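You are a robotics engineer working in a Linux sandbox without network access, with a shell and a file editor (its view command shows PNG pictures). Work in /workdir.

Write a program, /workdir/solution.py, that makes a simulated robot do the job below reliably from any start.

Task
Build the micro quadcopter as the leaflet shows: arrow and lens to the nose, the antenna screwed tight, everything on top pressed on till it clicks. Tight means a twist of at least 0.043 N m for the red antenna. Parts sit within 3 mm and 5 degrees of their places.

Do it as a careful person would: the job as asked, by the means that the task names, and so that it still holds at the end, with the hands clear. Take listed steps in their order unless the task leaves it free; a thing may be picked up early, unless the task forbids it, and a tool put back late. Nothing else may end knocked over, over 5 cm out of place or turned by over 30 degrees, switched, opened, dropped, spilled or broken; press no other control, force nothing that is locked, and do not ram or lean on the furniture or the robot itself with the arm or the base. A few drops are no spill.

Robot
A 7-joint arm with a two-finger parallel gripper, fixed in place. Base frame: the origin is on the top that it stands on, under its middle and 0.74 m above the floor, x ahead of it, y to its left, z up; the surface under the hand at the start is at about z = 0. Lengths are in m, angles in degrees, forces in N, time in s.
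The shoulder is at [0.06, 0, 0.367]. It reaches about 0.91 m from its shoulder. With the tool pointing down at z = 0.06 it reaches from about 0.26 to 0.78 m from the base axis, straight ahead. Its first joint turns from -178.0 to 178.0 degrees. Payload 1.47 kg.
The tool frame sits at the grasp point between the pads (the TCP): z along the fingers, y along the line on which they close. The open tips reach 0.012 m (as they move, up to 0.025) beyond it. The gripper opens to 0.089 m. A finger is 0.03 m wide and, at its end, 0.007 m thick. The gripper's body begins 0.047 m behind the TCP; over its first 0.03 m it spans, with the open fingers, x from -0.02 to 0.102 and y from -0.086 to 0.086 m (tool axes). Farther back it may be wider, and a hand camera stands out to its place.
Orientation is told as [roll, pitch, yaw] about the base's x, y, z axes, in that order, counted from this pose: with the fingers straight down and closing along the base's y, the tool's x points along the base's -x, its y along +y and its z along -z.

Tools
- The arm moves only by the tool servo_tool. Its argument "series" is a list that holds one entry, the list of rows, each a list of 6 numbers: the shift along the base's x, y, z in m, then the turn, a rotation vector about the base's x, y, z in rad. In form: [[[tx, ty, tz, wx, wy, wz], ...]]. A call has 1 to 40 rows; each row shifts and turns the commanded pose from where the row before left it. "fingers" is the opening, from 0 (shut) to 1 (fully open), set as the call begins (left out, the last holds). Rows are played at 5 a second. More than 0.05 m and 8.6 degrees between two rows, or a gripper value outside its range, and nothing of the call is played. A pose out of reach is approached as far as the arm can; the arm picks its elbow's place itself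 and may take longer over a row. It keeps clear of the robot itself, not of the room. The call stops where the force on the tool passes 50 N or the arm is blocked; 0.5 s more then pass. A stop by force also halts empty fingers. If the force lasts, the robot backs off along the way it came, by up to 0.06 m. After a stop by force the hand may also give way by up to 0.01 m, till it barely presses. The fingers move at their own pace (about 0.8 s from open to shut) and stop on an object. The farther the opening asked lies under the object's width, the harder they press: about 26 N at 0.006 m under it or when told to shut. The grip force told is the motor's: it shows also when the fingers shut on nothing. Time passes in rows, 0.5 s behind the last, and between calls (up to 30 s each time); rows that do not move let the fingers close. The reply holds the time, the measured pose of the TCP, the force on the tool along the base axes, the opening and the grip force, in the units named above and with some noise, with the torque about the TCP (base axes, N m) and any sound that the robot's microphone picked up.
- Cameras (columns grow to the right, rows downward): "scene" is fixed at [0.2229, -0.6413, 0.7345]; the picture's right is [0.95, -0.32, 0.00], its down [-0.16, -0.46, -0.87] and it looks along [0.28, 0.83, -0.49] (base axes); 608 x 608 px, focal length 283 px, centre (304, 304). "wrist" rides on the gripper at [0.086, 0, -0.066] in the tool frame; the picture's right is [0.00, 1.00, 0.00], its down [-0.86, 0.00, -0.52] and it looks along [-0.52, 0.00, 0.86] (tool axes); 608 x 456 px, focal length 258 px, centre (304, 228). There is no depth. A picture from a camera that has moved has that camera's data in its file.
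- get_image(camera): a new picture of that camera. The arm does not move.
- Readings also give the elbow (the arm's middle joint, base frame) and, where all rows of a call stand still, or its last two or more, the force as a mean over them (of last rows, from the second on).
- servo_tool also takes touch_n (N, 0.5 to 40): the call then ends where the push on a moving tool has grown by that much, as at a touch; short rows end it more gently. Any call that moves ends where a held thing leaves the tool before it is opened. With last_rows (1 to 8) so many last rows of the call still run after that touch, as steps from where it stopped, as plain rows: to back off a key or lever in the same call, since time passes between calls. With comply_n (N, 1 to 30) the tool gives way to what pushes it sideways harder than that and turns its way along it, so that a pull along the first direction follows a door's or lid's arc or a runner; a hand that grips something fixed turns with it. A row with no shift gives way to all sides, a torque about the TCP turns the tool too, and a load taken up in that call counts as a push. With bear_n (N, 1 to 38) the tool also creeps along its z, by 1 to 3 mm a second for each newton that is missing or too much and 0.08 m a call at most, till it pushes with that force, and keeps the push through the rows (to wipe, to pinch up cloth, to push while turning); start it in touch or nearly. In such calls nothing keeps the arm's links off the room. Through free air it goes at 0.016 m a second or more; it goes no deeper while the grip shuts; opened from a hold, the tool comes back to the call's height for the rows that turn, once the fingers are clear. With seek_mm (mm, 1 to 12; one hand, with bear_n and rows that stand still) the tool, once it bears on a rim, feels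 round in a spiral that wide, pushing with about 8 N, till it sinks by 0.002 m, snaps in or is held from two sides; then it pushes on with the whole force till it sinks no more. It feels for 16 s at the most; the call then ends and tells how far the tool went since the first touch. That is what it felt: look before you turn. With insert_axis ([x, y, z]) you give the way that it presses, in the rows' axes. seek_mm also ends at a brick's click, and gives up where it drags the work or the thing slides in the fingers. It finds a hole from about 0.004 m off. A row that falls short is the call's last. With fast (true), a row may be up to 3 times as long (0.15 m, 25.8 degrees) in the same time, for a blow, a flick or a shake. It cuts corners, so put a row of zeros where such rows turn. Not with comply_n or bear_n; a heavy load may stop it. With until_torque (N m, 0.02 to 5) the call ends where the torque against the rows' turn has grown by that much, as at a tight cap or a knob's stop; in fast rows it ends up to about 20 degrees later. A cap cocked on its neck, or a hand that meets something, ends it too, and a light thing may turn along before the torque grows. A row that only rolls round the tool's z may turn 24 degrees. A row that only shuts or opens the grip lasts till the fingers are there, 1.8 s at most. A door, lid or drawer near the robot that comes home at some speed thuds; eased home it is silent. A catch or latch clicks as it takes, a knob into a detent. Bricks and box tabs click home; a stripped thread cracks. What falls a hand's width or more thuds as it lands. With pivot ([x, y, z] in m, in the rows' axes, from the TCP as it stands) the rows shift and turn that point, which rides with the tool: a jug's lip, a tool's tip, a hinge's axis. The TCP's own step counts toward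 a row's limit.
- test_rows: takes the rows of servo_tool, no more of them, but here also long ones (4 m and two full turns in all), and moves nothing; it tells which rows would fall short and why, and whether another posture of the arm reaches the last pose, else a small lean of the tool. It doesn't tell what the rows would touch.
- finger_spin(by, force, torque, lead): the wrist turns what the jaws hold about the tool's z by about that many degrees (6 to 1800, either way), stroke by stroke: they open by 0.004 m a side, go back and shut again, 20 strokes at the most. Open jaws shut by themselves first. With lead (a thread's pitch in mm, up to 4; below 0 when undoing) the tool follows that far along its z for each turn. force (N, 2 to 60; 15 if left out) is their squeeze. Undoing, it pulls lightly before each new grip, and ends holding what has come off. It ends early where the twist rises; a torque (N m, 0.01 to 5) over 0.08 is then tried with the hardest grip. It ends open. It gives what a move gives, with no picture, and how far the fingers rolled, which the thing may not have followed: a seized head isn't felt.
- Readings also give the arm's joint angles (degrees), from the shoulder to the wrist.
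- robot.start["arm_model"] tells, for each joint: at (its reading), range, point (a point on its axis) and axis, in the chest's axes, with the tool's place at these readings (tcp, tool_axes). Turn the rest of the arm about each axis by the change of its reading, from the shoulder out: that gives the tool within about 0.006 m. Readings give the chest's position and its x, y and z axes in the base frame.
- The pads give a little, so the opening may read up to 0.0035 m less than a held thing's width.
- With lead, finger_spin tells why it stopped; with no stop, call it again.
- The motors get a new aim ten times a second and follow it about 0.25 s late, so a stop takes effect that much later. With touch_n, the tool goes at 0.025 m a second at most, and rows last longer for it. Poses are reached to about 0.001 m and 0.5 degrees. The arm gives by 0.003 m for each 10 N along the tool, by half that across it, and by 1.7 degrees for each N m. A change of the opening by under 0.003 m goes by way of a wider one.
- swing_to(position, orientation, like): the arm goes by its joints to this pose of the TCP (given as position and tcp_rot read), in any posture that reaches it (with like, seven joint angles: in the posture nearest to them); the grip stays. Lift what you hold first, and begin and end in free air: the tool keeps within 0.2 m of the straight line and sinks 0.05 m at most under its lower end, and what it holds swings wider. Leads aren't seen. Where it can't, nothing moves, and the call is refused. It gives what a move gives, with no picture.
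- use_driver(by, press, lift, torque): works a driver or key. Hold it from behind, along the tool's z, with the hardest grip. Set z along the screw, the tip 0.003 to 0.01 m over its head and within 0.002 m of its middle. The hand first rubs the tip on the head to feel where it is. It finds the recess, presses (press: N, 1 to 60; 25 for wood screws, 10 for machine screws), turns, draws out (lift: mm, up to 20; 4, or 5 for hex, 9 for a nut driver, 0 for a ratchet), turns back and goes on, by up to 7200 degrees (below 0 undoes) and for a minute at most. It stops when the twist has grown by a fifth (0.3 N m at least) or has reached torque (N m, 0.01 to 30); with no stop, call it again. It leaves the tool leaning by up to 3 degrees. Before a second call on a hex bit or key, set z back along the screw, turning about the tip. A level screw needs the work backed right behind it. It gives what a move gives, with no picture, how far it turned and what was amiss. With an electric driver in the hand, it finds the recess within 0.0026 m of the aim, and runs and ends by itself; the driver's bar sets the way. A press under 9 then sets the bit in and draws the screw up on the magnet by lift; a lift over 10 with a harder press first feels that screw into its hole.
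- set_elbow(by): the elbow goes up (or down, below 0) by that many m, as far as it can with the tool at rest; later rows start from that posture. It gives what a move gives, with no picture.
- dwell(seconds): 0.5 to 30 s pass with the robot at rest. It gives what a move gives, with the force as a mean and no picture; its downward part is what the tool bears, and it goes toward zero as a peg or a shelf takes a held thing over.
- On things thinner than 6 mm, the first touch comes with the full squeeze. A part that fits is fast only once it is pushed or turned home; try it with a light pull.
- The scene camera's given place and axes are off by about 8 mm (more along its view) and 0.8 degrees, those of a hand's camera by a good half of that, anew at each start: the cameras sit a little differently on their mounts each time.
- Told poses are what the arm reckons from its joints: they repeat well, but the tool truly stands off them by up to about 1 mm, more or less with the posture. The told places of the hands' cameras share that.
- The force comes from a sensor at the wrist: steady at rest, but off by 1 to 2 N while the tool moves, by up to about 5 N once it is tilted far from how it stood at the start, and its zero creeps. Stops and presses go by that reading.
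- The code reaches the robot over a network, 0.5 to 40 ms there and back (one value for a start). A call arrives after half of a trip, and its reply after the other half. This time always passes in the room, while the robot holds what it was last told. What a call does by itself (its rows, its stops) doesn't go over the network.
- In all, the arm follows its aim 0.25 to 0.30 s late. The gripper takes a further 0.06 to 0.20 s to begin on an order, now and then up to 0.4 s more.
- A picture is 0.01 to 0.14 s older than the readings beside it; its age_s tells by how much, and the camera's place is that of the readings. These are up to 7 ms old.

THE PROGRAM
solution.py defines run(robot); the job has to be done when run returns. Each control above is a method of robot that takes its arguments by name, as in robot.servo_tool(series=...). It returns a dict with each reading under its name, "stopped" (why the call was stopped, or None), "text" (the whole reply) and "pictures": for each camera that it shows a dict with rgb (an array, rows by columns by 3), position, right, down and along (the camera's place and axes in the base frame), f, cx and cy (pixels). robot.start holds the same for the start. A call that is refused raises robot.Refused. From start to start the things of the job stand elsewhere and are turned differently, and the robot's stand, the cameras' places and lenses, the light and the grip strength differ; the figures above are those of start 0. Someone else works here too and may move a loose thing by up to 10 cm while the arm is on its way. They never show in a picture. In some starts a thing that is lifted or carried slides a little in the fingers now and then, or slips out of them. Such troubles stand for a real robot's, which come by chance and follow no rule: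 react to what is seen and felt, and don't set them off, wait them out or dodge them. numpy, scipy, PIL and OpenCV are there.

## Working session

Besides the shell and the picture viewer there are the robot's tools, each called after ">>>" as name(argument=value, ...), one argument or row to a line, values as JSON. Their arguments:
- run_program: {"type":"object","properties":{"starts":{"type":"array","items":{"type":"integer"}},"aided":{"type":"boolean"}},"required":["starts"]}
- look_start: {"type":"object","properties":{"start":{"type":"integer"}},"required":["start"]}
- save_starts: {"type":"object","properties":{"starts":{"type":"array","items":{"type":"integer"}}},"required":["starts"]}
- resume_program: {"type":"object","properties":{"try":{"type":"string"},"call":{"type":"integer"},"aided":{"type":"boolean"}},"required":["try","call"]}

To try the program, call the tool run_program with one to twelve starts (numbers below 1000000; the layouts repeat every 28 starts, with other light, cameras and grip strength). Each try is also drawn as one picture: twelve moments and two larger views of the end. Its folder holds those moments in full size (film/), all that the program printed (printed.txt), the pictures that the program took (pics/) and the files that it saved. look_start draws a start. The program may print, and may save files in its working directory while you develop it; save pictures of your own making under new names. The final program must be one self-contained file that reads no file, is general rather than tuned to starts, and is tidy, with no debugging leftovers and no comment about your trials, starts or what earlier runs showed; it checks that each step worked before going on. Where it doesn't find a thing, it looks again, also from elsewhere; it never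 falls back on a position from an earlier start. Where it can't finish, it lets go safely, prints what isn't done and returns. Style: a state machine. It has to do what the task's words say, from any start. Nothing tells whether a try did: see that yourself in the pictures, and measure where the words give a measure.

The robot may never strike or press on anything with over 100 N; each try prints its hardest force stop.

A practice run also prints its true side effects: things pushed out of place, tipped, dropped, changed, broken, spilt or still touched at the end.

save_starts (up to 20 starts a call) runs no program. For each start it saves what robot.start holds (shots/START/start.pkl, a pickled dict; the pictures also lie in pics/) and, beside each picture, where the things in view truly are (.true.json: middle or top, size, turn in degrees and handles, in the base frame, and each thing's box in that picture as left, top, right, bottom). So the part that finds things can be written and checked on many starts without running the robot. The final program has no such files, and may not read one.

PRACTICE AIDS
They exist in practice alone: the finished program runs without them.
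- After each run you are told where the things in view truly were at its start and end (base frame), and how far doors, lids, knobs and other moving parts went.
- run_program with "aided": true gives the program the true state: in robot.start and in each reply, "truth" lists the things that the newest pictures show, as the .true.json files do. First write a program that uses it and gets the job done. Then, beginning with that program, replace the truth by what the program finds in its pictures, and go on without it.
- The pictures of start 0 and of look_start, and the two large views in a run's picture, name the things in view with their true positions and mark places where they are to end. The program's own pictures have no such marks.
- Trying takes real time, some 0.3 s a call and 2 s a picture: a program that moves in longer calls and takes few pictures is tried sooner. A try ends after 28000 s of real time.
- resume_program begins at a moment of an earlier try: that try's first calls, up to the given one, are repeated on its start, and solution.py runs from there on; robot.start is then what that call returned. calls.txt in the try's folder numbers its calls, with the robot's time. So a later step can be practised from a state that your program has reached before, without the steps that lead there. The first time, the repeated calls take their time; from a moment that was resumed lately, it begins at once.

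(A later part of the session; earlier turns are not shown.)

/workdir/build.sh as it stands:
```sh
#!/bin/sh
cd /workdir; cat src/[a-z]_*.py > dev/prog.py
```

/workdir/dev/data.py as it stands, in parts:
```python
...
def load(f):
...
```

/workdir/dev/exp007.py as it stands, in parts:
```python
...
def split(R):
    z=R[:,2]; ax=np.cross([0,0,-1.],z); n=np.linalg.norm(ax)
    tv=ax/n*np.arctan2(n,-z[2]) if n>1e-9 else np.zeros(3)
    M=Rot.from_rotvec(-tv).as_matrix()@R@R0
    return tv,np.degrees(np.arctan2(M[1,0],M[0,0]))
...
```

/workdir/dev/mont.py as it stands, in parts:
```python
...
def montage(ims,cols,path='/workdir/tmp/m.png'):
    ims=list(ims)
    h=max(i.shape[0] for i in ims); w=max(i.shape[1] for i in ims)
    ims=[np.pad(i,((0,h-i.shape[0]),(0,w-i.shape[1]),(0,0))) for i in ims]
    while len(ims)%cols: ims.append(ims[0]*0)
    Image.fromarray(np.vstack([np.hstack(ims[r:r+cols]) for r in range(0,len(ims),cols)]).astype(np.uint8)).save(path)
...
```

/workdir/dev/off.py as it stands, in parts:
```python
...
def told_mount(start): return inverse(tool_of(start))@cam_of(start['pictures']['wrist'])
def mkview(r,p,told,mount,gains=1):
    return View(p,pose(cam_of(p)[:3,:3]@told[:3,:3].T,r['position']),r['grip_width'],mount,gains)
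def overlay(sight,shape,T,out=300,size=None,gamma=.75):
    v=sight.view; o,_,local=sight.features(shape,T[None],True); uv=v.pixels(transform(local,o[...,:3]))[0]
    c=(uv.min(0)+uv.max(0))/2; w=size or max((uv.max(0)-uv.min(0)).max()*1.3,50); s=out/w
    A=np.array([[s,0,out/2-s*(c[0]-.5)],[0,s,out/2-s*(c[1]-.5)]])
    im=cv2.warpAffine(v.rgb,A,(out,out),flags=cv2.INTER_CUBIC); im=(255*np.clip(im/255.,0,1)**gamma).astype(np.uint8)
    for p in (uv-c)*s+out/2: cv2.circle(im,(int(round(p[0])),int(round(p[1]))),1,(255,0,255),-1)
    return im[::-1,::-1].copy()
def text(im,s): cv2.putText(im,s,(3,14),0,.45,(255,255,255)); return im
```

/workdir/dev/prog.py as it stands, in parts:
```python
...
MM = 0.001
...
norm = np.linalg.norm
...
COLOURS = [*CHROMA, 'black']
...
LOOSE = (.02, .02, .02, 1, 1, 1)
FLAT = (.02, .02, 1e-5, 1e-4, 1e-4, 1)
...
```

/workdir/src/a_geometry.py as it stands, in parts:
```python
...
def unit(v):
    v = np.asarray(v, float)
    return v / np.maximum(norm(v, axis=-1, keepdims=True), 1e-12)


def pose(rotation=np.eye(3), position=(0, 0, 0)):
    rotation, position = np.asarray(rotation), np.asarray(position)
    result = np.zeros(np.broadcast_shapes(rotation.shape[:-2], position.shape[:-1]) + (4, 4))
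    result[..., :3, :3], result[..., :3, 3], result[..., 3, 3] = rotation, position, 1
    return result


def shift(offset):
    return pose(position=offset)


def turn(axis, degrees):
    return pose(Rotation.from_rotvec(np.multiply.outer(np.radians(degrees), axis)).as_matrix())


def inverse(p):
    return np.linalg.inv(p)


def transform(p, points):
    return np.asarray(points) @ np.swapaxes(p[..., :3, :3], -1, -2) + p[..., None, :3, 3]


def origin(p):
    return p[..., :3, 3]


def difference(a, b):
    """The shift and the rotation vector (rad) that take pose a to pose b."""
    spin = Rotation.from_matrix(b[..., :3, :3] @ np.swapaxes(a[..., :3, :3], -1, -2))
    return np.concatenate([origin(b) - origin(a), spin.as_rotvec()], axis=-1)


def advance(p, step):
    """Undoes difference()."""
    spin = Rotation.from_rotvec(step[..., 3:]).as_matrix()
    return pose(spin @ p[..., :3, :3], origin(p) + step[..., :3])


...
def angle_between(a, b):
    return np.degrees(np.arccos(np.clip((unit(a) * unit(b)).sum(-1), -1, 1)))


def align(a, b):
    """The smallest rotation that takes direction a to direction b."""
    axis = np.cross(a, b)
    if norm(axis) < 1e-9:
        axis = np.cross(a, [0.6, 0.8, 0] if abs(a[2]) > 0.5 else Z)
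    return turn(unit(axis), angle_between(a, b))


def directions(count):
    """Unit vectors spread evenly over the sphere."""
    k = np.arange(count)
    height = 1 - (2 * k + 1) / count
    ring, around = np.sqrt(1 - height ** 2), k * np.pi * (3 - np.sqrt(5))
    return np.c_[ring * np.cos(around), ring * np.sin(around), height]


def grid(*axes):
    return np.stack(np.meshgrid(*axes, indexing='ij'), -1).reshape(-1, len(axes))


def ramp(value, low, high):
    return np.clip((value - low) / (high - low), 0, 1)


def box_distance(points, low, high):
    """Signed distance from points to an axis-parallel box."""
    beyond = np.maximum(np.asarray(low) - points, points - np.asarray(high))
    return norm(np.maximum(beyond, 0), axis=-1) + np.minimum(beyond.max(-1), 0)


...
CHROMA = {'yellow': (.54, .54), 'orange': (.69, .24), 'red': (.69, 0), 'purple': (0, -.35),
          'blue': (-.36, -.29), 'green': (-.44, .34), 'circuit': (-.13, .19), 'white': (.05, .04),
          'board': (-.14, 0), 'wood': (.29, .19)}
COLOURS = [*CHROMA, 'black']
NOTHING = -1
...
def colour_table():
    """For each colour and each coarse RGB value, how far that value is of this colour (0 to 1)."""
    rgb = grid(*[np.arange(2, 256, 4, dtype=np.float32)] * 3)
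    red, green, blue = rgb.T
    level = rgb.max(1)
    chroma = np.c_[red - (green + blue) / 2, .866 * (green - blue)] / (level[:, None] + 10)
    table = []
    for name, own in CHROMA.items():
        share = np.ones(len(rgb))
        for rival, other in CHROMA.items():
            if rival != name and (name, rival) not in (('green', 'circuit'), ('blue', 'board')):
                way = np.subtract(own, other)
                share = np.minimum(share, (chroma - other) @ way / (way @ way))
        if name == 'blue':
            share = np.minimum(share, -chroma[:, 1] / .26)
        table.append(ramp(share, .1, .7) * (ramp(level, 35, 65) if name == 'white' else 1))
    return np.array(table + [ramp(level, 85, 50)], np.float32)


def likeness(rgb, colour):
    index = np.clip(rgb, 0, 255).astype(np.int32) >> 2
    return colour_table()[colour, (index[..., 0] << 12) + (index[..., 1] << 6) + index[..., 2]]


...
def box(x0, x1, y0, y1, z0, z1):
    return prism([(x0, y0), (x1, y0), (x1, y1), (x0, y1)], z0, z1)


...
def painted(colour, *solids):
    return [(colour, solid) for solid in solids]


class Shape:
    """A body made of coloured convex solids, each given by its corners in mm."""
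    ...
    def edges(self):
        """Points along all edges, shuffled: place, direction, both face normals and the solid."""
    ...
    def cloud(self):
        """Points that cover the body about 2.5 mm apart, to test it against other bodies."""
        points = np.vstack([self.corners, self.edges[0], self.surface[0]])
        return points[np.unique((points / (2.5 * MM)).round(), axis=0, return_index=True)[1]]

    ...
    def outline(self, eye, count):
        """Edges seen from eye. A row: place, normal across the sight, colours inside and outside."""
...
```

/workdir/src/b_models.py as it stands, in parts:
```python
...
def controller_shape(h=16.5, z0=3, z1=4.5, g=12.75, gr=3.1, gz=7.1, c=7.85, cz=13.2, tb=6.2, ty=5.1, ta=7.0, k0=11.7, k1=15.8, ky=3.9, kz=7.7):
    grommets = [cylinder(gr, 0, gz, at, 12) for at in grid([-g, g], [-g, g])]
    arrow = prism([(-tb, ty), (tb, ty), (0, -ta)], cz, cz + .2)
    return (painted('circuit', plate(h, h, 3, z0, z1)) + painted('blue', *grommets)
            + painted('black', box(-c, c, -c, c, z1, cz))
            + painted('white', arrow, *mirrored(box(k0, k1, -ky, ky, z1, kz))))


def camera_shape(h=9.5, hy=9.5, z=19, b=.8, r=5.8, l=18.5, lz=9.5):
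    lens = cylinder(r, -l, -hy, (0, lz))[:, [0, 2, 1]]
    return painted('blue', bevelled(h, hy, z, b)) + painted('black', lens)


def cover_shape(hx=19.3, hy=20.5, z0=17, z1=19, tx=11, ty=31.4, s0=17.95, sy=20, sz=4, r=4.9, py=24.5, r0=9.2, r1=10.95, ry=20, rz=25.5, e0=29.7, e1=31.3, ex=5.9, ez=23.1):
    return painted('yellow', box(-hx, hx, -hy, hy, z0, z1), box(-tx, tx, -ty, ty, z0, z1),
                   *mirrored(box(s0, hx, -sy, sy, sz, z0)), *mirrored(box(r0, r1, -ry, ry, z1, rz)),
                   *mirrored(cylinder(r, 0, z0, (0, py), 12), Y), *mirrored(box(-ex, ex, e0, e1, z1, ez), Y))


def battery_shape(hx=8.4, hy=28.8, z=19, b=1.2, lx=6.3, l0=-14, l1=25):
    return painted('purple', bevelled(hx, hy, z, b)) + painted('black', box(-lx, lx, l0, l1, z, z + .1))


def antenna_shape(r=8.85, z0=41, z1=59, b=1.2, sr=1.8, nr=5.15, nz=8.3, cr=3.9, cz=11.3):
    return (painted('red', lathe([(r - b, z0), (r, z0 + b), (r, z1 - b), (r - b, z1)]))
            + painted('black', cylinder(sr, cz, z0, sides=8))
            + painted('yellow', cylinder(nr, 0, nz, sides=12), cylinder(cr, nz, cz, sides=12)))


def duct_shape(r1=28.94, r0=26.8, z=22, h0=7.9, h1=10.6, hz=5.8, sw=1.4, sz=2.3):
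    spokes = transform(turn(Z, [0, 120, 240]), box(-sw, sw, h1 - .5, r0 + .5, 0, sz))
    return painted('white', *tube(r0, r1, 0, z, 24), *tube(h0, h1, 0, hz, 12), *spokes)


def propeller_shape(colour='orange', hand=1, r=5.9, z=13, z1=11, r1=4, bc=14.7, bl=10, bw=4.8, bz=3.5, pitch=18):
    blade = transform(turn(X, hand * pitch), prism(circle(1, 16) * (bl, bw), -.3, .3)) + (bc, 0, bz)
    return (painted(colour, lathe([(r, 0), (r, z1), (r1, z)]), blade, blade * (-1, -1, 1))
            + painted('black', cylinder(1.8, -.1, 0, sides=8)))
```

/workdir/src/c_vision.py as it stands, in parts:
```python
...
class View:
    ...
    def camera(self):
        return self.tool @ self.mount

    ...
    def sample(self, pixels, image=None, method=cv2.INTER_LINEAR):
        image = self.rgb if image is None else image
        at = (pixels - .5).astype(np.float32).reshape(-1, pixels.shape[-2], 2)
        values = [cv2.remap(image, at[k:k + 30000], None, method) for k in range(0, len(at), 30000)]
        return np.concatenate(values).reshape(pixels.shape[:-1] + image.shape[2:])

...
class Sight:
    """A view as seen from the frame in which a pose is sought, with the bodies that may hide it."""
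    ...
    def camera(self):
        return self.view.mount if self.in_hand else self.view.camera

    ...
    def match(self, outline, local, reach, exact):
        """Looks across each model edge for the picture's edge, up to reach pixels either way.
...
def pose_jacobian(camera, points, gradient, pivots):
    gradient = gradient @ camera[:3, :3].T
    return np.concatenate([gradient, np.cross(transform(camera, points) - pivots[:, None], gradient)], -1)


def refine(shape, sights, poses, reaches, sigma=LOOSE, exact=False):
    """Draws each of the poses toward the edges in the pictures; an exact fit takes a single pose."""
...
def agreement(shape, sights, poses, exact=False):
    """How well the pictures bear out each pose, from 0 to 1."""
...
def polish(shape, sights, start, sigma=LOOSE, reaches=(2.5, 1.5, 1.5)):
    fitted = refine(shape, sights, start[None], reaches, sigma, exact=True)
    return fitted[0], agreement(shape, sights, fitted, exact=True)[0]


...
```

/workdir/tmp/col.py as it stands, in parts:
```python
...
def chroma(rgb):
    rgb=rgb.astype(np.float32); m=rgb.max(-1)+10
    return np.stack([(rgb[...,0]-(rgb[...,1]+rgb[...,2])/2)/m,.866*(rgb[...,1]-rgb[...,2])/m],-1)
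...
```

View /workdir/tmp/m.png

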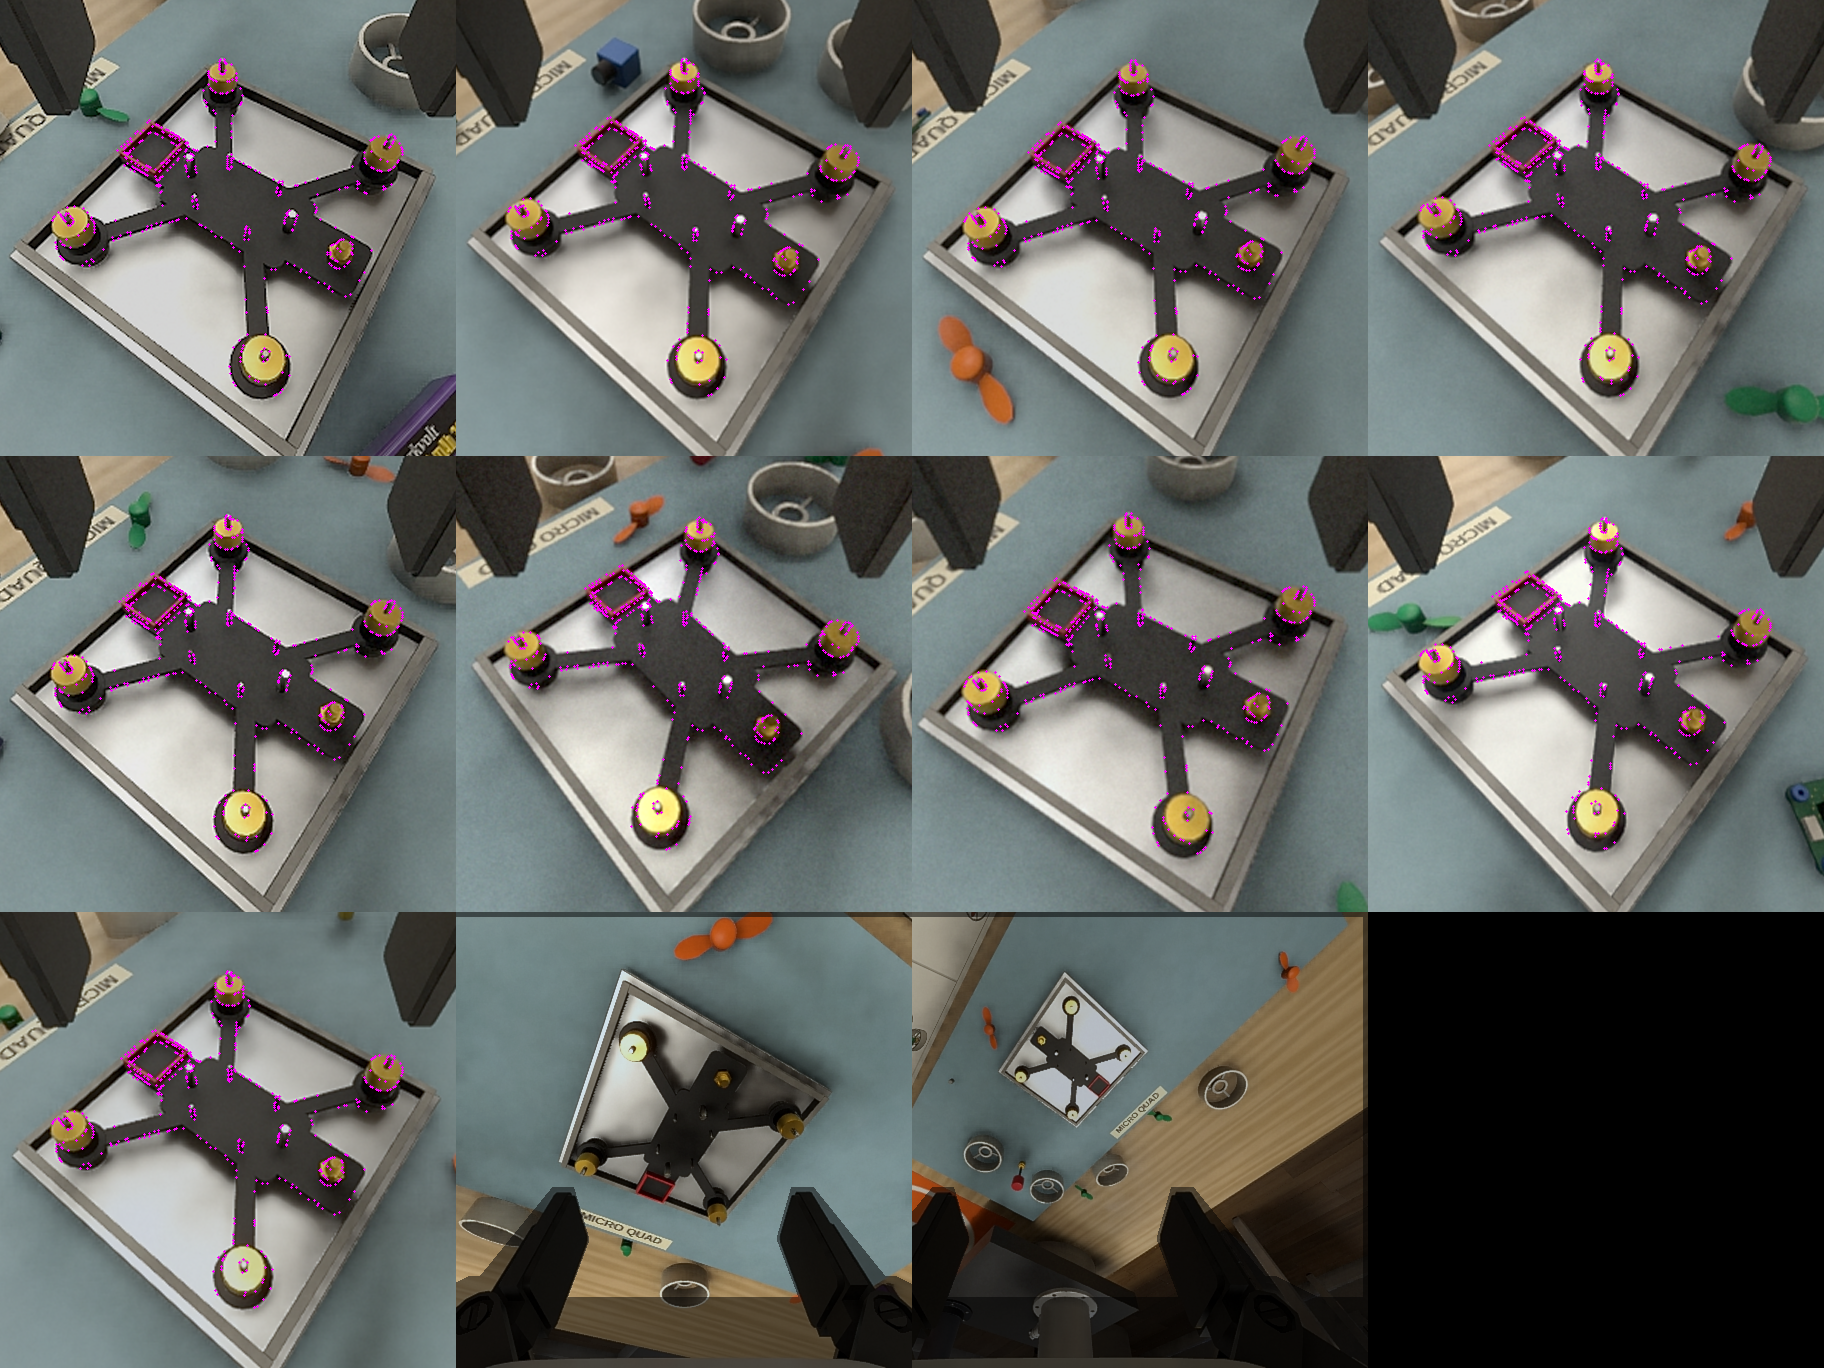

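```bash
cd /workdir/src; cat > d_search.py <<'E'


def colour_centre(colour, sights, guess, radius):
    """The point near guess on which the pictures centre a patch of this colour."""
    point = guess
    disc = grid(*[np.linspace(-1, 1, 41)] * 2)
    disc = disc[norm(disc, axis=1) < 1]
    for _ in range(3):
        stiffness = np.diag([1e-3, 1e-3, .05])
        pull = stiffness @ guess
        for sight in sights:
            view, local = sight.view, transform(inverse(sight.camera), point[None])[0]
            pixels = view.pixels(local) + disc * radius * view.focal / max(local[2], .05)
            weights = likeness(view.sample(pixels), COLOURS.index(colour)) ** 2
            weights = weights if sight.in_hand else weights * view.sample(pixels, view.free)
            if weights.mean() > .005:
                ray = unit(sight.camera[:3, :3] @ np.r_[weights @ pixels / weights.sum() - view.centre, view.focal])
                across = np.eye(3) - np.outer(ray, ray)
                stiffness, pull = stiffness + across, pull + across @ origin(sight.camera)
        point = np.linalg.solve(stiffness, pull)
    return point


def distinct(poses, scores, count, degrees=12):
    """The best of the poses, leaving out those that repeat a better one."""
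    kept = []
    for k in np.argsort(-scores):
        twins = (np.einsum('nij,ij->n', poses[kept, :3, :3], poses[k, :3, :3]) > 1 + 2 * np.cos(np.radians(degrees)))
        if not (twins & (norm(origin(poses[kept]) - origin(poses[k]), axis=1) < 3 * MM)).any():
            kept.append(k)
        if len(kept) == count:
            break
    return poses[kept]


QUARTER_TURNS = pose(Rotation.create_group('O').as_matrix())


def search(shape, colour, spins, sights, guess, implausible, sigma=LOOSE):
    """Finds a body in any attitude near guess. Returns (pose, score) pairs, the best first."""
    place, _, solid = shape.surface
    patch = place[shape.colours[solid] == COLOURS.index(colour)]
    centre = patch.mean(0)
    point = colour_centre(colour, sights, guess, norm(patch - centre, axis=1).max() + 6 * MM)
    tilts = np.array([align(Z, up) for up in [Z, -Z, *directions(36)]])
    poses = shift(point) @ (tilts[:, None] @ turn(Z, spins)).reshape(-1, 4, 4) @ shift(-centre)
    scale = np.mean([s.view.focal / norm(origin(s.camera) - point) for s in sights])
    far = float(np.clip(.25 * shape.radius * scale, 4, 12))

    def narrow(poses, reaches, count):
        poses = refine(shape, sights, poses, reaches, sigma)
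        return distinct(poses, agreement(shape, sights, poses) - implausible(poses), count)

    poses = narrow(poses, (far, far * .7, 4), 30)
    poses = narrow(poses, (far * .6, 4, 3, 2), 6)
    twins = poses[0] @ shift(shape.middle) @ QUARTER_TURNS @ shift(-shape.middle)
    poses = narrow(np.concatenate([poses, twins]), (far * .6, 4, 3, 2), 4)
    fits = [polish(shape, sights, p, sigma) for p in poses]
    return sorted([(p, score - implausible(p[None])[0]) for p, score in fits], key=lambda fit: -fit[1])
E
../build.sh; cat > ../tmp/t2.py <<'E'
import sys; sys.path.insert(0,'/workdir/dev')
from off import *
cal=pickle.load(open('/workdir/tmp/cal.pkl','rb'))
K={'green flight controller':(Shape(controller_shape()),'circuit',range(0,90,30)),'blue camera':(Shape(camera_shape()),'blue',range(0,90,30)),'yellow cover':(Shape(cover_shape()),'yellow',range(0,180,30)),
'slim purple battery':(Shape(battery_shape()),'purple',range(0,180,30)),'red antenna':(Shape(antenna_shape()),'red',[0]),'white duct':(Shape(duct_shape()),'white',range(0,120,30)),
'orange propeller':(Shape(propeller_shape('orange',1)),'orange',range(0,180,30)),'green propeller':(Shape(propeller_shape('green',-1)),'green',range(0,180,30))}
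only=sys.argv[1:]
if __name__=='__main__':
  ims=[]; res=[]; rng=np.random.default_rng(0)
  for f in RUNS:
    start,shots,parts,things=load(f); told=told_mount(start); B,m,g=cal[f]
    def ground(P):
        q=transform(inverse(B),P); return np.where((abs(q[...,0])<.29)&(abs(q[...,1])<.14),.018,0)
    for t,vs in parts:
        if only and not any(o in t['name'] for o in only): continue
        sh,col,sp=K[t['name']]; S=[Sight(mkview(r,p,told,m,g)) for r,p in vs]
        def impl(poses):
            P=transform(poses,sh.cloud[::3]); q=transform(inverse(B),P); d=np.minimum(P[...,2],box_distance(q,(-.29,-.14,-1),(.29,.14,-.008))).min(-1)
            return .15*ramp(abs(d),.001,.005)
        t0=time.time(); fits=search(sh,col,list(sp),S,np.array(t['centre'])+rng.normal(0,.005,3),impl); dt=time.time()-t0
        T,s=fits[0]; e=(transform(T,sh.middle[None])[0]-t['centre'])*1000; tilt=angle_between(T[:3,2],Z)
        yaw=(np.degrees(np.arctan2(T[1,0],T[0,0]))-t['yaw']+180)%360-180
        bad=norm(e)>2.5 or abs(tilt-t['tilt'])>4
        res.append((f,t,T,s))
        print(f[-10:-8],t['name'][-8:],e.round(1),'tilt %d/%d yaw %d'%(t['tilt'],tilt,yaw),np.array([x[1] for x in fits[:3]]),'%.1fs'%dt,'BAD' if bad else '')
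        if bad: ims+=[text(overlay(s_,sh,T,230),f[-10:-8]) for s_ in S]
  if ims: montage(ims[:48],8)
  if not only: pickle.dump(res,open('/workdir/tmp/fits.pkl','wb'))
E
python ../tmp/t2.py > ../tmp/o.txt; sort -k2,2 -s ../tmp/o.txt | awk '{printf "%s%s", $0, (NR%2?"   |  ":"\n")}' | tr -s ' '
```

```text
21 antenna [-0.3 -1. -0.2] tilt 0/0 yaw -128 [0.74 0.73 0.73] 0.3s | t1 antenna [-0.3 -0.3 -0.7] tilt 0/0 yaw -128 [0.7 0.7 0.7] 0.2s 
10 antenna [ 0.1 0. -0. ] tilt 0/0 yaw -155 [0.76 0.76 0.75] 0.2s | 17 antenna [-0.8 -0.6 -1.4] tilt 0/0 yaw -44 [0.75 0.74 0.74] 0.2s 
19 antenna [ 0.2 0.1 -0.1] tilt 0/0 yaw 14 [0.76 0.75 0.75] 0.1s | t2 antenna [-1.2 -0.3 0.1] tilt 91/92 yaw -1 [0.65 0.65 0.64] 0.1s 
25 antenna [0.3 0.4 0.1] tilt 0/0 yaw 13 [0.72 0.71 0.71] 0.2s | 27 antenna [-0.4 -0.4 0.4] tilt 0/0 yaw -35 [0.73 0.72 0.72] 0.1s 
t4 antenna [ 0.3 -0.3 0.5] tilt 0/0 yaw -137 [0.71 0.7 0.7 ] 0.2s | 21 battery [ 0. -1.5 -0.5] tilt 0/177 yaw 179 [0.68 0.66 0.61] 0.6s BAD
t1 battery [-0.4 -0.6 -1.3] tilt 0/178 yaw 0 [0.62 0.62 0.52] 0.3s BAD | 10 battery [-0.8 0.1 -1.2] tilt 90/93 yaw -167 [0.71 0.7 0.69] 0.2s 
17 battery [-1.7 0.1 -2. ] tilt 90/92 yaw 159 [0.66 0.65 0.61] 0.3s BAD | 19 battery [-0.1 -0.4 -0.6] tilt 0/177 yaw 179 [0.74 0.72 0.67] 0.3s BAD
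t2 battery [-0.1 -1.8 -1.1] tilt 0/178 yaw 0 [0.67 0.65 0.55] 0.2s BAD | 25 battery [ 0.7 0.5 -0.7] tilt 0/177 yaw 179 [0.59 0.57 0.53] 0.2s BAD
27 battery [-0.4 0.3 0.4] tilt 0/176 yaw -179 [0.63 0.62 0.61] 0.3s BAD | t4 battery [-0.3 -1. -0.8] tilt 180/177 yaw 0 [0.63 0.61 0.6 ] 0.2s 
21 e camera [ 0.5 0.2 -2. ] tilt 179/178 yaw 0 [0.59 0.58 0.57] 0.3s | t1 e camera [-1.8 0.3 1. ] tilt 0/46 yaw -4 [0.52 0.51 0.5 ] 0.2s BAD
10 e camera [-0.4 -0.3 -1.6] tilt 0/10 yaw 0 [0.56 0.54 0.53] 0.2s BAD | 17 e camera [-1.5 -1.9 -1.2] tilt 0/170 yaw 176 [0.57 0.54 0.53] 0.2s BAD
19 e camera [1.1 1.2 3.8] tilt 0/97 yaw -94 [0.47 0.46 0.44] 0.2s BAD | t2 e camera [-0. -1.9 -1.1] tilt 0/8 yaw 0 [0.69 0.69 0.69] 0.2s BAD
25 e camera [-1.2 0.8 -0.8] tilt 0/171 yaw 179 [0.63 0.62 0.62] 0.2s BAD | 27 e camera [-3. 2. -2.3] tilt 0/86 yaw 78 [0.46 0.45 0.45] 0.2s BAD
t4 e camera [ 0.4 -1.5 0.2] tilt 0/171 yaw -179 [0.67 0.65 0.65] 0.2s BAD | 21 ite duct [-0.6 -0.3 1.2] tilt 32/32 yaw 122 [0.6 0.6 0.57] 1.0s 
21 ite duct [-1. -1.1 0.1] tilt 0/0 yaw 119 [0.7 0.67 0.66] 0.4s | 21 ite duct [-0.4 -1.1 0.4] tilt 32/32 yaw -117 [0.66 0.64 0.62] 0.4s 
t1 ite duct [-0.1 -0.3 -0.1] tilt 0/0 yaw 0 [0.67 0.67 0.62] 0.4s | t1 ite duct [-0. -0.1 0.3] tilt 0/0 yaw 120 [0.72 0.69 0.65] 0.4s 
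t1 ite duct [ 0.1 -0.3 -0. ] tilt 0/0 yaw -119 [0.59 0.58 0.55] 0.5s | t1 ite duct [-0.3 -0.1 -0.3] tilt 26/26 yaw 124 [0.65 0.63 0.61] 0.4s 
10 ite duct [ 0. -0. 0.6] tilt 0/0 yaw 120 [0.65 0.63 0.6 ] 0.9s | 10 ite duct [ 0. -0.1 -0. ] tilt 24/24 yaw 0 [0.61 0.57 0.57] 0.4s 
10 ite duct [0. 0.1 0.4] tilt 0/0 yaw 120 [0.64 0.61 0.57] 0.5s | 10 ite duct [-0. -0. 0.5] tilt 0/0 yaw -120 [0.67 0.66 0.6 ] 0.6s 
17 ite duct [-0.8 -0.6 0.4] tilt 0/0 yaw 121 [0.68 0.63 0.62] 0.5s | 17 ite duct [-0.8 -0.9 0.7] tilt 0/0 yaw 120 [0.63 0.6 0.56] 0.5s 
17 ite duct [-1. -0.4 0.6] tilt 0/0 yaw -119 [0.51 0.48 0.47] 0.5s | 17 ite duct [-1.1 -0.4 0.4] tilt 0/0 yaw 119 [0.49 0.47 0.47] 0.4s 
19 ite duct [ 0. -0.2 0.5] tilt 0/0 yaw 121 [0.67 0.65 0.65] 0.6s | 19 ite duct [0.1 0.2 0.6] tilt 0/0 yaw 120 [0.68 0.66 0.61] 0.7s 
19 ite duct [ 0.2 -0.1 0.5] tilt 0/0 yaw 0 [0.7 0.67 0.64] 0.5s | 19 ite duct [ 0.1 -0.3 0.7] tilt 0/0 yaw 121 [0.66 0.65 0.62] 0.5s 
t2 ite duct [-0.5 -0.8 0.2] tilt 0/0 yaw 0 [0.5 0.48 0.47] 0.4s | t2 ite duct [-0.1 -1. 0.2] tilt 0/0 yaw 120 [0.65 0.65 0.62] 0.4s 
t2 ite duct [ 0.6 -1. -0.1] tilt 0/0 yaw 0 [0.72 0.7 0.66] 0.4s | t2 ite duct [ 0.5 -0.9 0.4] tilt 0/0 yaw 119 [0.7 0.65 0.64] 0.4s 
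25 ite duct [0.2 0.5 0.9] tilt 0/0 yaw 120 [0.61 0.57 0.54] 0.5s | 25 ite duct [0.2 0.4 0.6] tilt 0/0 yaw 119 [0.7 0.68 0.64] 0.4s 
25 ite duct [0.3 0.9 0.2] tilt 0/0 yaw 120 [0.47 0.47 0.45] 0.4s | 25 ite duct [-0. 0.4 0.9] tilt 20/20 yaw -123 [0.56 0.54 0.53] 0.4s 
27 ite duct [-0.3 0.5 1.2] tilt 0/0 yaw 1 [0.51 0.48 0.48] 0.4s | 27 ite duct [-1.2 0.2 -0.4] tilt 0/0 yaw 0 [0.75 0.73 0.7 ] 0.5s 
27 ite duct [-1. -0.2 0.9] tilt 0/0 yaw 120 [0.51 0.51 0.5 ] 0.4s | 27 ite duct [-1.4 0. 0. ] tilt 31/31 yaw 131 [0.67 0.65 0.65] 0.4s 
t4 ite duct [ 0.1 -0.6 0.5] tilt 0/0 yaw -120 [0.64 0.61 0.6 ] 0.4s | t4 ite duct [ 0.2 -0.4 1.1] tilt 0/0 yaw -119 [0.64 0.6 0.6 ] 0.4s 
t4 ite duct [-0.3 -0.2 0.3] tilt 19/18 yaw 0 [0.53 0.52 0.51] 0.4s | t4 ite duct [-0.1 -0.9 0.1] tilt 0/0 yaw -119 [0.45 0.45 0.44] 0.4s 
21 ntroller [-0.2 -1.1 1.3] tilt 0/1 yaw 0 [0.64 0.6 0.48] 0.5s | t1 ntroller [-0.1 -0.6 -0.3] tilt 0/0 yaw 0 [0.63 0.58 0.43] 0.3s 
10 ntroller [ 0.4 -0.2 0.3] tilt 32/32 yaw 0 [0.61 0.56 0.47] 0.3s | 17 ntroller [-0.6 -0.4 -0.1] tilt 0/0 yaw 0 [0.63 0.56 0.44] 0.3s 
19 ntroller [ 0.2 -0.1 1.5] tilt 31/31 yaw 0 [0.67 0.62 0.51] 0.3s | t2 ntroller [-0.6 -1.6 -0.3] tilt 0/0 yaw -1 [0.6 0.55 0.43] 0.2s 
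25 ntroller [0.2 0.1 0.2] tilt 180/177 yaw 89 [0.72 0.72 0.72] 0.2s | 27 ntroller [-0.9 -0. 0.9] tilt 0/0 yaw 0 [0.65 0.58 0.43] 0.2s 
t4 ntroller [ 0.2 -1. 0.8] tilt 0/0 yaw 0 [0.68 0.59 0.45] 0.2s | 21 ow cover [-1.1 -0.6 -0.2] tilt 0/0 yaw 179 [0.76 0.75 0.53] 0.6s 
t1 ow cover [ 0.2 -0.5 -0.5] tilt 0/0 yaw 0 [0.8 0.8 0.58] 0.3s | 10 ow cover [-0.7 -0.3 -1. ] tilt 0/1 yaw 0 [0.66 0.61 0.47] 0.3s 
17 ow cover [-0.4 -0.3 0.3] tilt 48/46 yaw 179 [0.76 0.75 0.55] 0.3s | 19 ow cover [-0.5 0.1 -0.1] tilt 29/28 yaw 0 [0.78 0.78 0.62] 0.3s 
t2 ow cover [ 0.3 -1.5 0.3] tilt 0/0 yaw 0 [0.63 0.62 0.46] 0.4s | 25 ow cover [0.7 0.1 0.9] tilt 5/5 yaw 0 [0.66 0.66 0.51] 0.3s 
27 ow cover [-0.5 1.1 0.3] tilt 38/37 yaw -179 [0.73 0.7 0.42] 0.3s | t4 ow cover [ 0.1 -0.9 0.1] tilt 31/30 yaw 0 [0.74 0.73 0.54] 0.4s 
21 ropeller [-1.1 -0.4 -0.3] tilt 0/1 yaw 0 [0.81 0.81 0.57] 0.4s | 21 ropeller [-0.3 -1.2 0.2] tilt 0/1 yaw 179 [0.85 0.84 0.55] 0.3s 
21 ropeller [-0.7 -1.5 0.1] tilt 0/0 yaw 179 [0.82 0.82 0.61] 0.4s | 21 ropeller [-1. -1.4 -1.5] tilt 0/1 yaw 0 [0.84 0.84 0.57] 0.3s 
t1 ropeller [-0.3 -0. -0.3] tilt 47/47 yaw 0 [0.76 0.74 0.58] 0.2s | t1 ropeller [-0.5 -0.6 -1.3] tilt 0/0 yaw -179 [0.75 0.74 0.47] 0.2s 
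t1 ropeller [ 0.2 -0.5 -0.7] tilt 0/1 yaw 0 [0.85 0.84 0.45] 0.2s | t1 ropeller [ 0.1 -0.5 -1. ] tilt 0/1 yaw 0 [0.84 0.83 0.5 ] 0.2s 
10 ropeller [ 0.3 0. -0.2] tilt 0/0 yaw 0 [0.82 0.82 0.49] 0.2s | 10 ropeller [ 0.3 0.2 -0.8] tilt 0/0 yaw -179 [0.78 0.78 0.52] 0.2s 
10 ropeller [-0.2 -0.1 -0.6] tilt 0/1 yaw 0 [0.79 0.78 0.5 ] 0.2s | 10 ropeller [-0.2 0.5 -1. ] tilt 90/91 yaw 0 [0.63 0.63 0.5 ] 0.2s 
17 ropeller [-0.8 -0.5 -0.4] tilt 0/1 yaw 0 [0.82 0.81 0.53] 0.3s | 17 ropeller [-0.8 -0.2 -0.3] tilt 158/158 yaw 0 [0.79 0.78 0.75] 0.2s 
17 ropeller [-0.7 -0.5 -0.7] tilt 0/0 yaw 0 [0.82 0.82 0.51] 0.2s | 17 ropeller [-0.6 -0.6 -0.8] tilt 0/1 yaw 179 [0.81 0.81 0.56] 0.3s 
19 ropeller [0.3 0.1 0.7] tilt 0/1 yaw -179 [0.84 0.83 0.57] 0.2s | 19 ropeller [0.4 0.1 0.3] tilt 0/1 yaw -179 [0.84 0.83 0.5 ] 0.2s 
19 ropeller [ 0.2 0.1 -0.3] tilt 33/34 yaw -179 [0.79 0.78 0.62] 0.3s | 19 ropeller [ 0.1 -0.3 -0.2] tilt 0/2 yaw 0 [0.86 0.86 0.61] 0.2s 
t2 ropeller [-0.3 -1.3 -1.5] tilt 0/2 yaw 0 [0.82 0.81 0.56] 0.3s | t2 ropeller [-0.4 -1.1 -1.4] tilt 0/0 yaw 179 [0.75 0.73 0.4 ] 0.2s 
t2 ropeller [-0.3 -1.9 -1.5] tilt 0/1 yaw 0 [0.83 0.82 0.59] 0.2s | t2 ropeller [-0.1 -1.5 -2.2] tilt 0/2 yaw 0 [0.73 0.73 0.43] 0.2s BAD
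25 ropeller [ 0.5 0.6 -0.2] tilt 0/0 yaw 0 [0.81 0.8 0.55] 0.3s | 25 ropeller [ 0.8 0.2 -0. ] tilt 0/0 yaw 0 [0.79 0.78 0.54] 0.2s 
25 ropeller [ 0.9 0.3 -0.1] tilt 0/2 yaw 0 [0.77 0.76 0.57] 0.2s | 25 ropeller [ 0.9 0.3 -0.7] tilt 0/0 yaw -179 [0.78 0.77 0.56] 0.2s 
27 ropeller [-1.2 -0.1 -1. ] tilt 0/1 yaw -179 [0.81 0.81 0.52] 0.3s | 27 ropeller [1.7 0.2 3. ] tilt 90/91 yaw 176 [0.35 0.3 0.29] 0.2s BAD
27 ropeller [-0.8 -0.5 -0.1] tilt 0/1 yaw 0 [0.83 0.83 0.81] 0.2s | 27 ropeller [-0.7 0.2 -0. ] tilt 0/3 yaw -179 [0.78 0.76 0.52] 0.2s 
t4 ropeller [ 0.3 -0.7 -0.1] tilt 0/0 yaw 0 [0.83 0.82 0.55] 0.2s | t4 ropeller [-0.3 -0.6 -0.2] tilt 0/4 yaw 179 [0.74 0.74 0.73] 0.2s BAD
t4 ropeller [ 0.5 -0. 0.1] tilt 0/1 yaw 179 [0.75 0.74 0.52] 0.3s | t4 ropeller [-0. -1.2 -0.5] tilt 0/1 yaw 179 [0.79 0.79 0.54] 0.2s 
```

View /workdir/tmp/m.png

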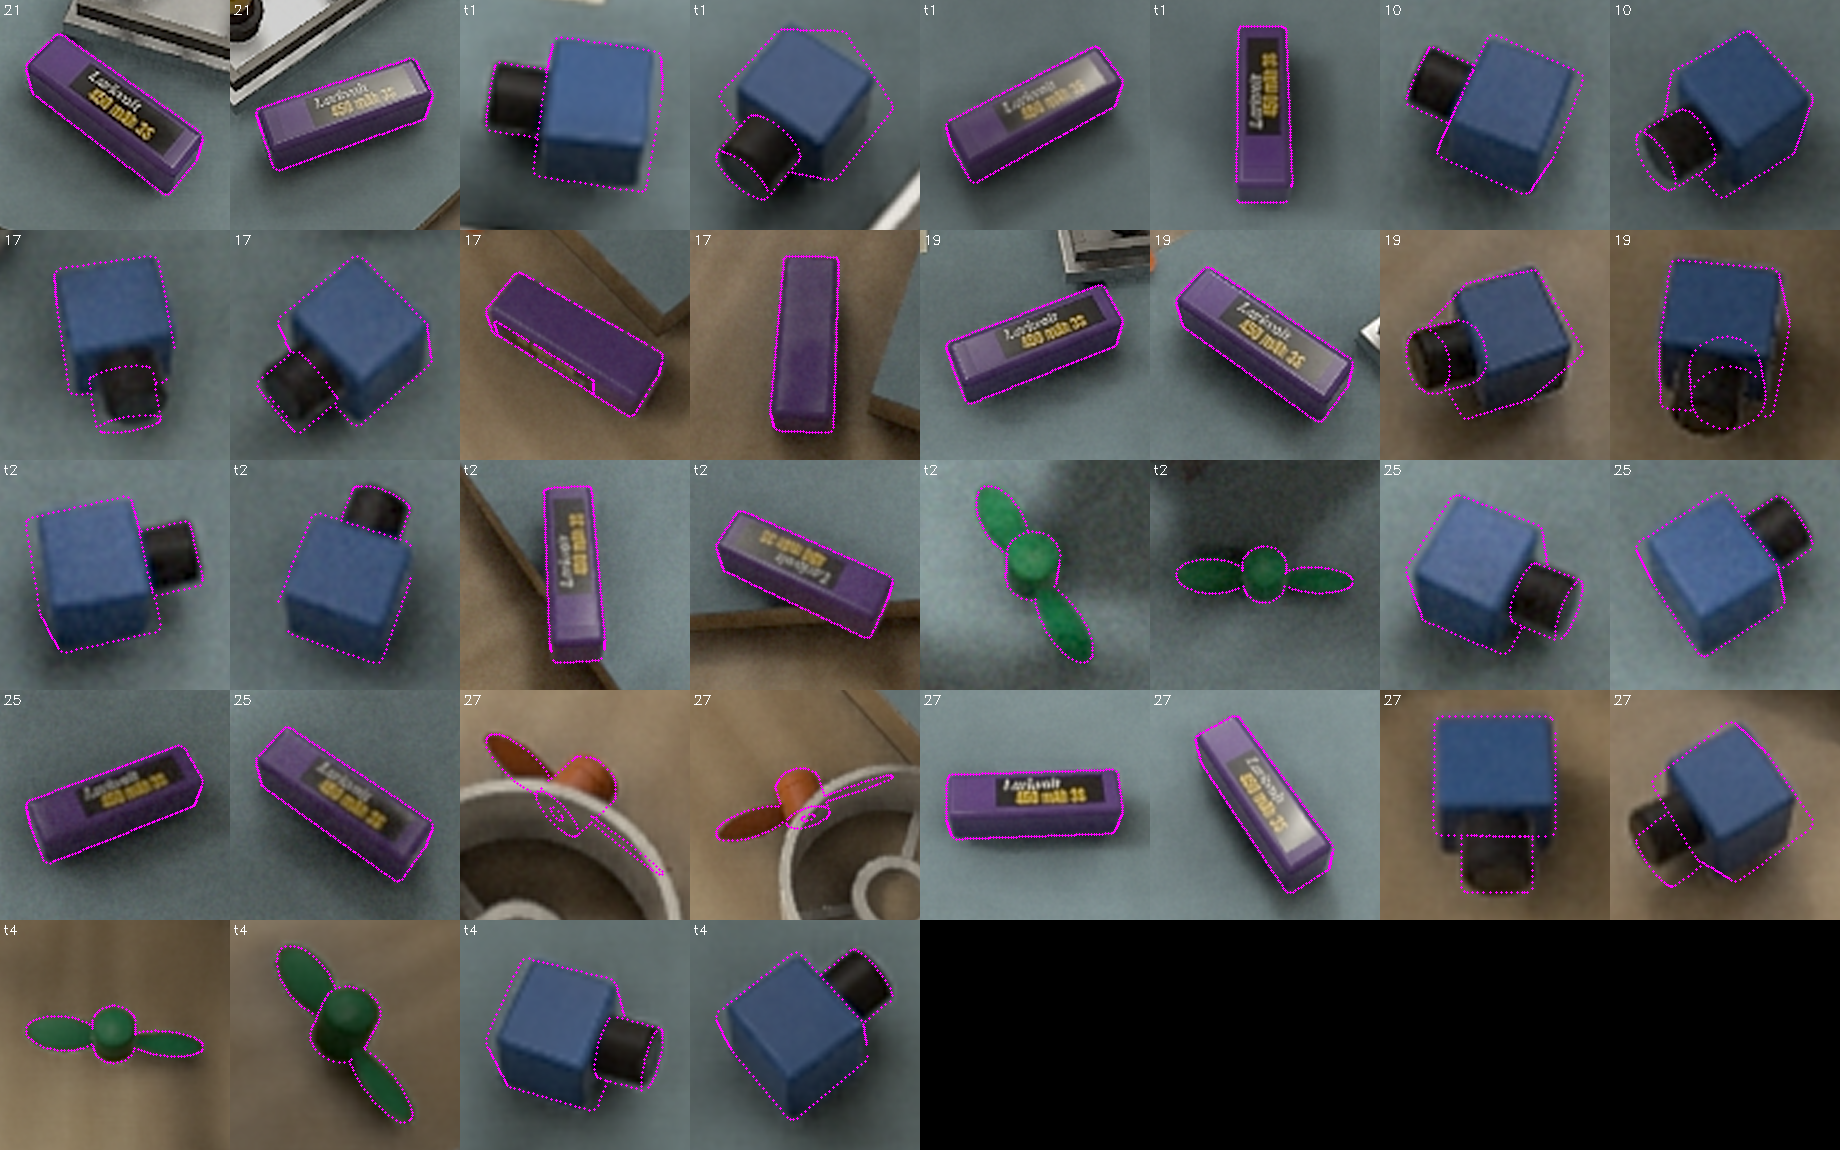

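```bash
cd /workdir; python - <<'E'
s=open('src/a_geometry.py').read()
s=s.replace("COLOURS = [*CHROMA, 'black']","COLOURS = [*CHROMA, 'black', 'label']")
s=s.replace("[ramp(level, 85, 50)]","[ramp(level, 85, 50), ramp(chroma[:, 1], -.13, -.04)]")
open('src/a_geometry.py','w').write(s)
s=open('src/b_models.py').read()
s=s.replace("painted('black', box(-lx","painted('label', box(-lx")
s=s.replace("h=9.5, hy=9.5, z=19, b=.8, r=5.8, l=18.5, lz=9.5","h=9.5, hy=8.5, z=19, b=.8, r=5.8, l=18.5, lz=9.5")
open('src/b_models.py','w').write(s)
E
./build.sh; cat > dev/parfit.py <<'E'
import inspect
from off import *
from scipy.spatial import cKDTree
def parfit(fn,cases,free=None,fixed=(),iters=(3,2.5,2,1.5,1.5,1.5),par=None):
    """cases: list of [sights, pose, sigma, kwargs]"""
    P={k:p.default for k,p in inspect.signature(fn).parameters.items() if k not in('colour','hand')}; P.update(par or {}); P0=dict(P)
    free=[k for k in P if k not in fixed] if free is None else free
    starts=[c[1] for c in cases]
    for reach in iters:
        H=np.eye(len(free))*1.; g=np.array([P0[k]-P[k] for k in free],float); keep=[]; cache={}; allr=[]
        for c,T0 in zip(cases,starts):
            sights,T,sigma,kw=c; key=str(kw)
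            if key not in cache:
                sol=fn(**P,**kw); sh=Shape(sol); cache[key]=(sol,sh,[fn(**{**P,k:P[k]+.01},**kw) for k in free],cKDTree(sh.edges[0]))
            sol,sh,var,tree=cache[key]; J=[];r=[];w=[]
            for s in sights:
                local=(inverse(s.camera)@T)[None]; o=sh.outline(origin(inverse(local))[0],900)[None]
                pts,grad,found,st,seen=s.match(o,local,reach,True); own=sh.edges[4][tree.query(o[0,:,:3])[1]]; n=o[0,:,3:6]
                scale=(grad[0]*(n@local[0,:3,:3].T)).sum(1); D=np.zeros((len(n),len(free)))
                for k in np.unique(own):
                    m=own==k; V=sol[k][1]; d=norm(V[None]*MM-o[0,m,None,:3],axis=2)
                    off=abs(((V[None]*MM-o[0,m,None,:3])*n[m,None]).sum(2)); wv=(off<2e-6)/(d+1e-5); wv/=wv.sum(1,keepdims=True)+1e-9
                    for j in range(len(free)): D[m,j]=((wv@(var[j][k][1]-V))*n[m]).sum(1)/.01*MM*scale[m]
                J.append(np.c_[pose_jacobian(s.camera,pts,grad,origin(T)[None])[0],D]); r.append(found[0]); w.append((st*seen)[0]/(1+(found[0]/(reach/3))**2))
            J,r,w=np.vstack(J),np.concatenate(r),np.concatenate(w); A=(J.T*w)@J; b=(J.T*w)@r; allr.append(r[w>.2])
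            K=1/np.square(sigma); Ai=np.linalg.inv(A[:6,:6]+np.diag(K)); b6=b[:6]-K*difference(T0,T)
            H+=A[6:,6:]-A[6:,:6]@Ai@A[:6,6:]; g+=b[6:]-A[6:,:6]@Ai@b6; keep.append((Ai,b6,A[:6,6:]))
        d=np.linalg.solve(H,g)
        for c,(Ai,b6,C) in zip(cases,keep): c[1]=advance(c[1],Ai@(b6-C@d))
        for k,x in zip(free,d): P[k]+=x
    print(fn.__name__,len(cases),'mad',np.median(abs(np.concatenate(allr))).round(3),', '.join(f'{k}={P[k]:.2f}' for k in P))
    return P
E
cat > tmp/t3.py <<'E'
import sys; sys.path.insert(0,'/workdir/dev')
from parfit import *
cal=pickle.load(open('/workdir/tmp/cal.pkl','rb')); fits=pickle.load(open('/workdir/tmp/fits.pkl','rb'))
name=sys.argv[1]; fn=globals()[name+'_shape']; cases=[]; FL=(.02,.02,2e-4,1e-4,1e-4,1); tr=[]
for f in RUNS:
    start,shots,parts,things=load(f); told=told_mount(start); B,m,g=cal[f]
    if name=='frame': cases.append([[Sight(mkview(r,p,told,m,g)) for tag,r,p in shots if tag=='frame'],B,FLAT,{}]); continue
    for t,vs in parts:
        if name not in t['name'] or len(cases)>25: continue
        T,s=[(T,s) for ff,tt,T,s in fits if ff==f and tt==t][0]; S=[Sight(mkview(r,p,told,m,g)) for r,p in vs]
        if s<.4: continue
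        kw=dict(colour='green',hand=-1) if t['name']=='green propeller' else {}
        sh=Shape(fn(**kw))
        if t['tilt']==0:
            c=transform(T,sh.middle[None])[0] if name!='camera' else np.array(t['centre'])+(origin(B)-np.round(origin(B)/.005)*.005)*0; T=turn(Z,t['yaw']); T=shift(np.r_[c[:2],t['foot_top_z'][0]])@T@shift(-sh.middle*[1,1,0])
            T=polish(sh,S,T,FLAT,(4,3,2))[0]; cases.append([S,T,FL,kw]); tr.append(t)
        elif name not in('camera','battery'): cases.append([S,T,LOOSE,kw]); tr.append(t)
P=parfit(fn,cases,fixed=sys.argv[2:])
if tr: print(tr[0]['size'])
montage([overlay(s,Shape(fn(**P,**c[3])),c[1],300 if name!='frame' else 900) for c in cases[:6] for s in c[0]][:12 if name!='frame' else 2],6 if name!='frame' else 2,f'/workdir/tmp/p_{name}.png')
E
for n in camera battery antenna propeller; do python tmp/t3.py $n; done & for n in controller cover duct "frame ax ay"; do python tmp/t3.py $n; done; wait
python -c "
import sys; sys.path.insert(0,'dev')
from mont import *
montage([np.array(Image.open(f'tmp/p_{n}.png'))[:300] for n in 'camera battery antenna propeller controller cover'.split()],1)"
```

```text
camera_shape 8 mad 0.19 h=9.26, hy=8.23, z=19.30, b=0.74, r=5.42, l=18.18, lz=12.37
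[0.019, 0.028, 0.019]
controller_shape 9 mad 0.202 h=16.33, z0=2.88, z1=5.50, g=12.88, gr=3.04, gz=7.60, c=7.87, cz=14.04, tb=6.51, ty=5.34, ta=7.45, k0=11.63, k1=15.81, ky=3.79, kz=8.22
[0.033, 0.033, 0.013]
battery_shape 6 mad 0.216 hx=8.29, hy=28.51, z=19.35, b=1.43, lx=5.32, l0=-13.01, l1=22.80
[0.017, 0.058, 0.019]
antenna_shape 9 mad 0.174 r=8.63, z0=41.13, z1=59.43, b=0.92, sr=1.61, nr=4.98, nz=8.64, cr=3.56, cz=11.01
[0.018, 0.018, 0.059]
cover_shape 9 mad 0.171 hx=19.19, hy=20.49, z0=17.76, z1=19.50, tx=10.90, ty=31.35, s0=17.77, sy=19.82, sz=4.08, r=4.44, py=24.62, r0=9.16, r1=10.89, ry=19.97, rz=25.14, e0=29.76, e1=31.37, ex=5.70, ez=23.21
[0.039, 0.063, 0.026]
propeller_shape 26 mad 0.174 r=5.71, z=12.47, z1=11.18, r1=3.85, bc=14.98, bl=9.58, bw=4.81, bz=3.57, pitch=23.25
[0.049, 0.012, 0.013]
duct_shape 26 mad 0.195 r1=29.03, r0=26.75, z=21.74, h0=7.79, h1=10.64, hz=5.81, sw=1.27, sz=2.43
[0.058, 0.057, 0.022]
frame_shape 9 mad 0.237 zp=11.17, tp=2.46, zg=17.28, zm=25.37, bx=17.94, by=30.38, tx=11.88, ty=57.99, cx=10.94, cy=-46.65, cw=1.22, cz=15.87, aw=3.73, ax=8.00, ay=12.20, rp=10.27, rm=6.66, sy=47.07, sr=2.98, sz=22.13, hr=3.66, hz=18.21, rs=1.11, zs=32.33
```

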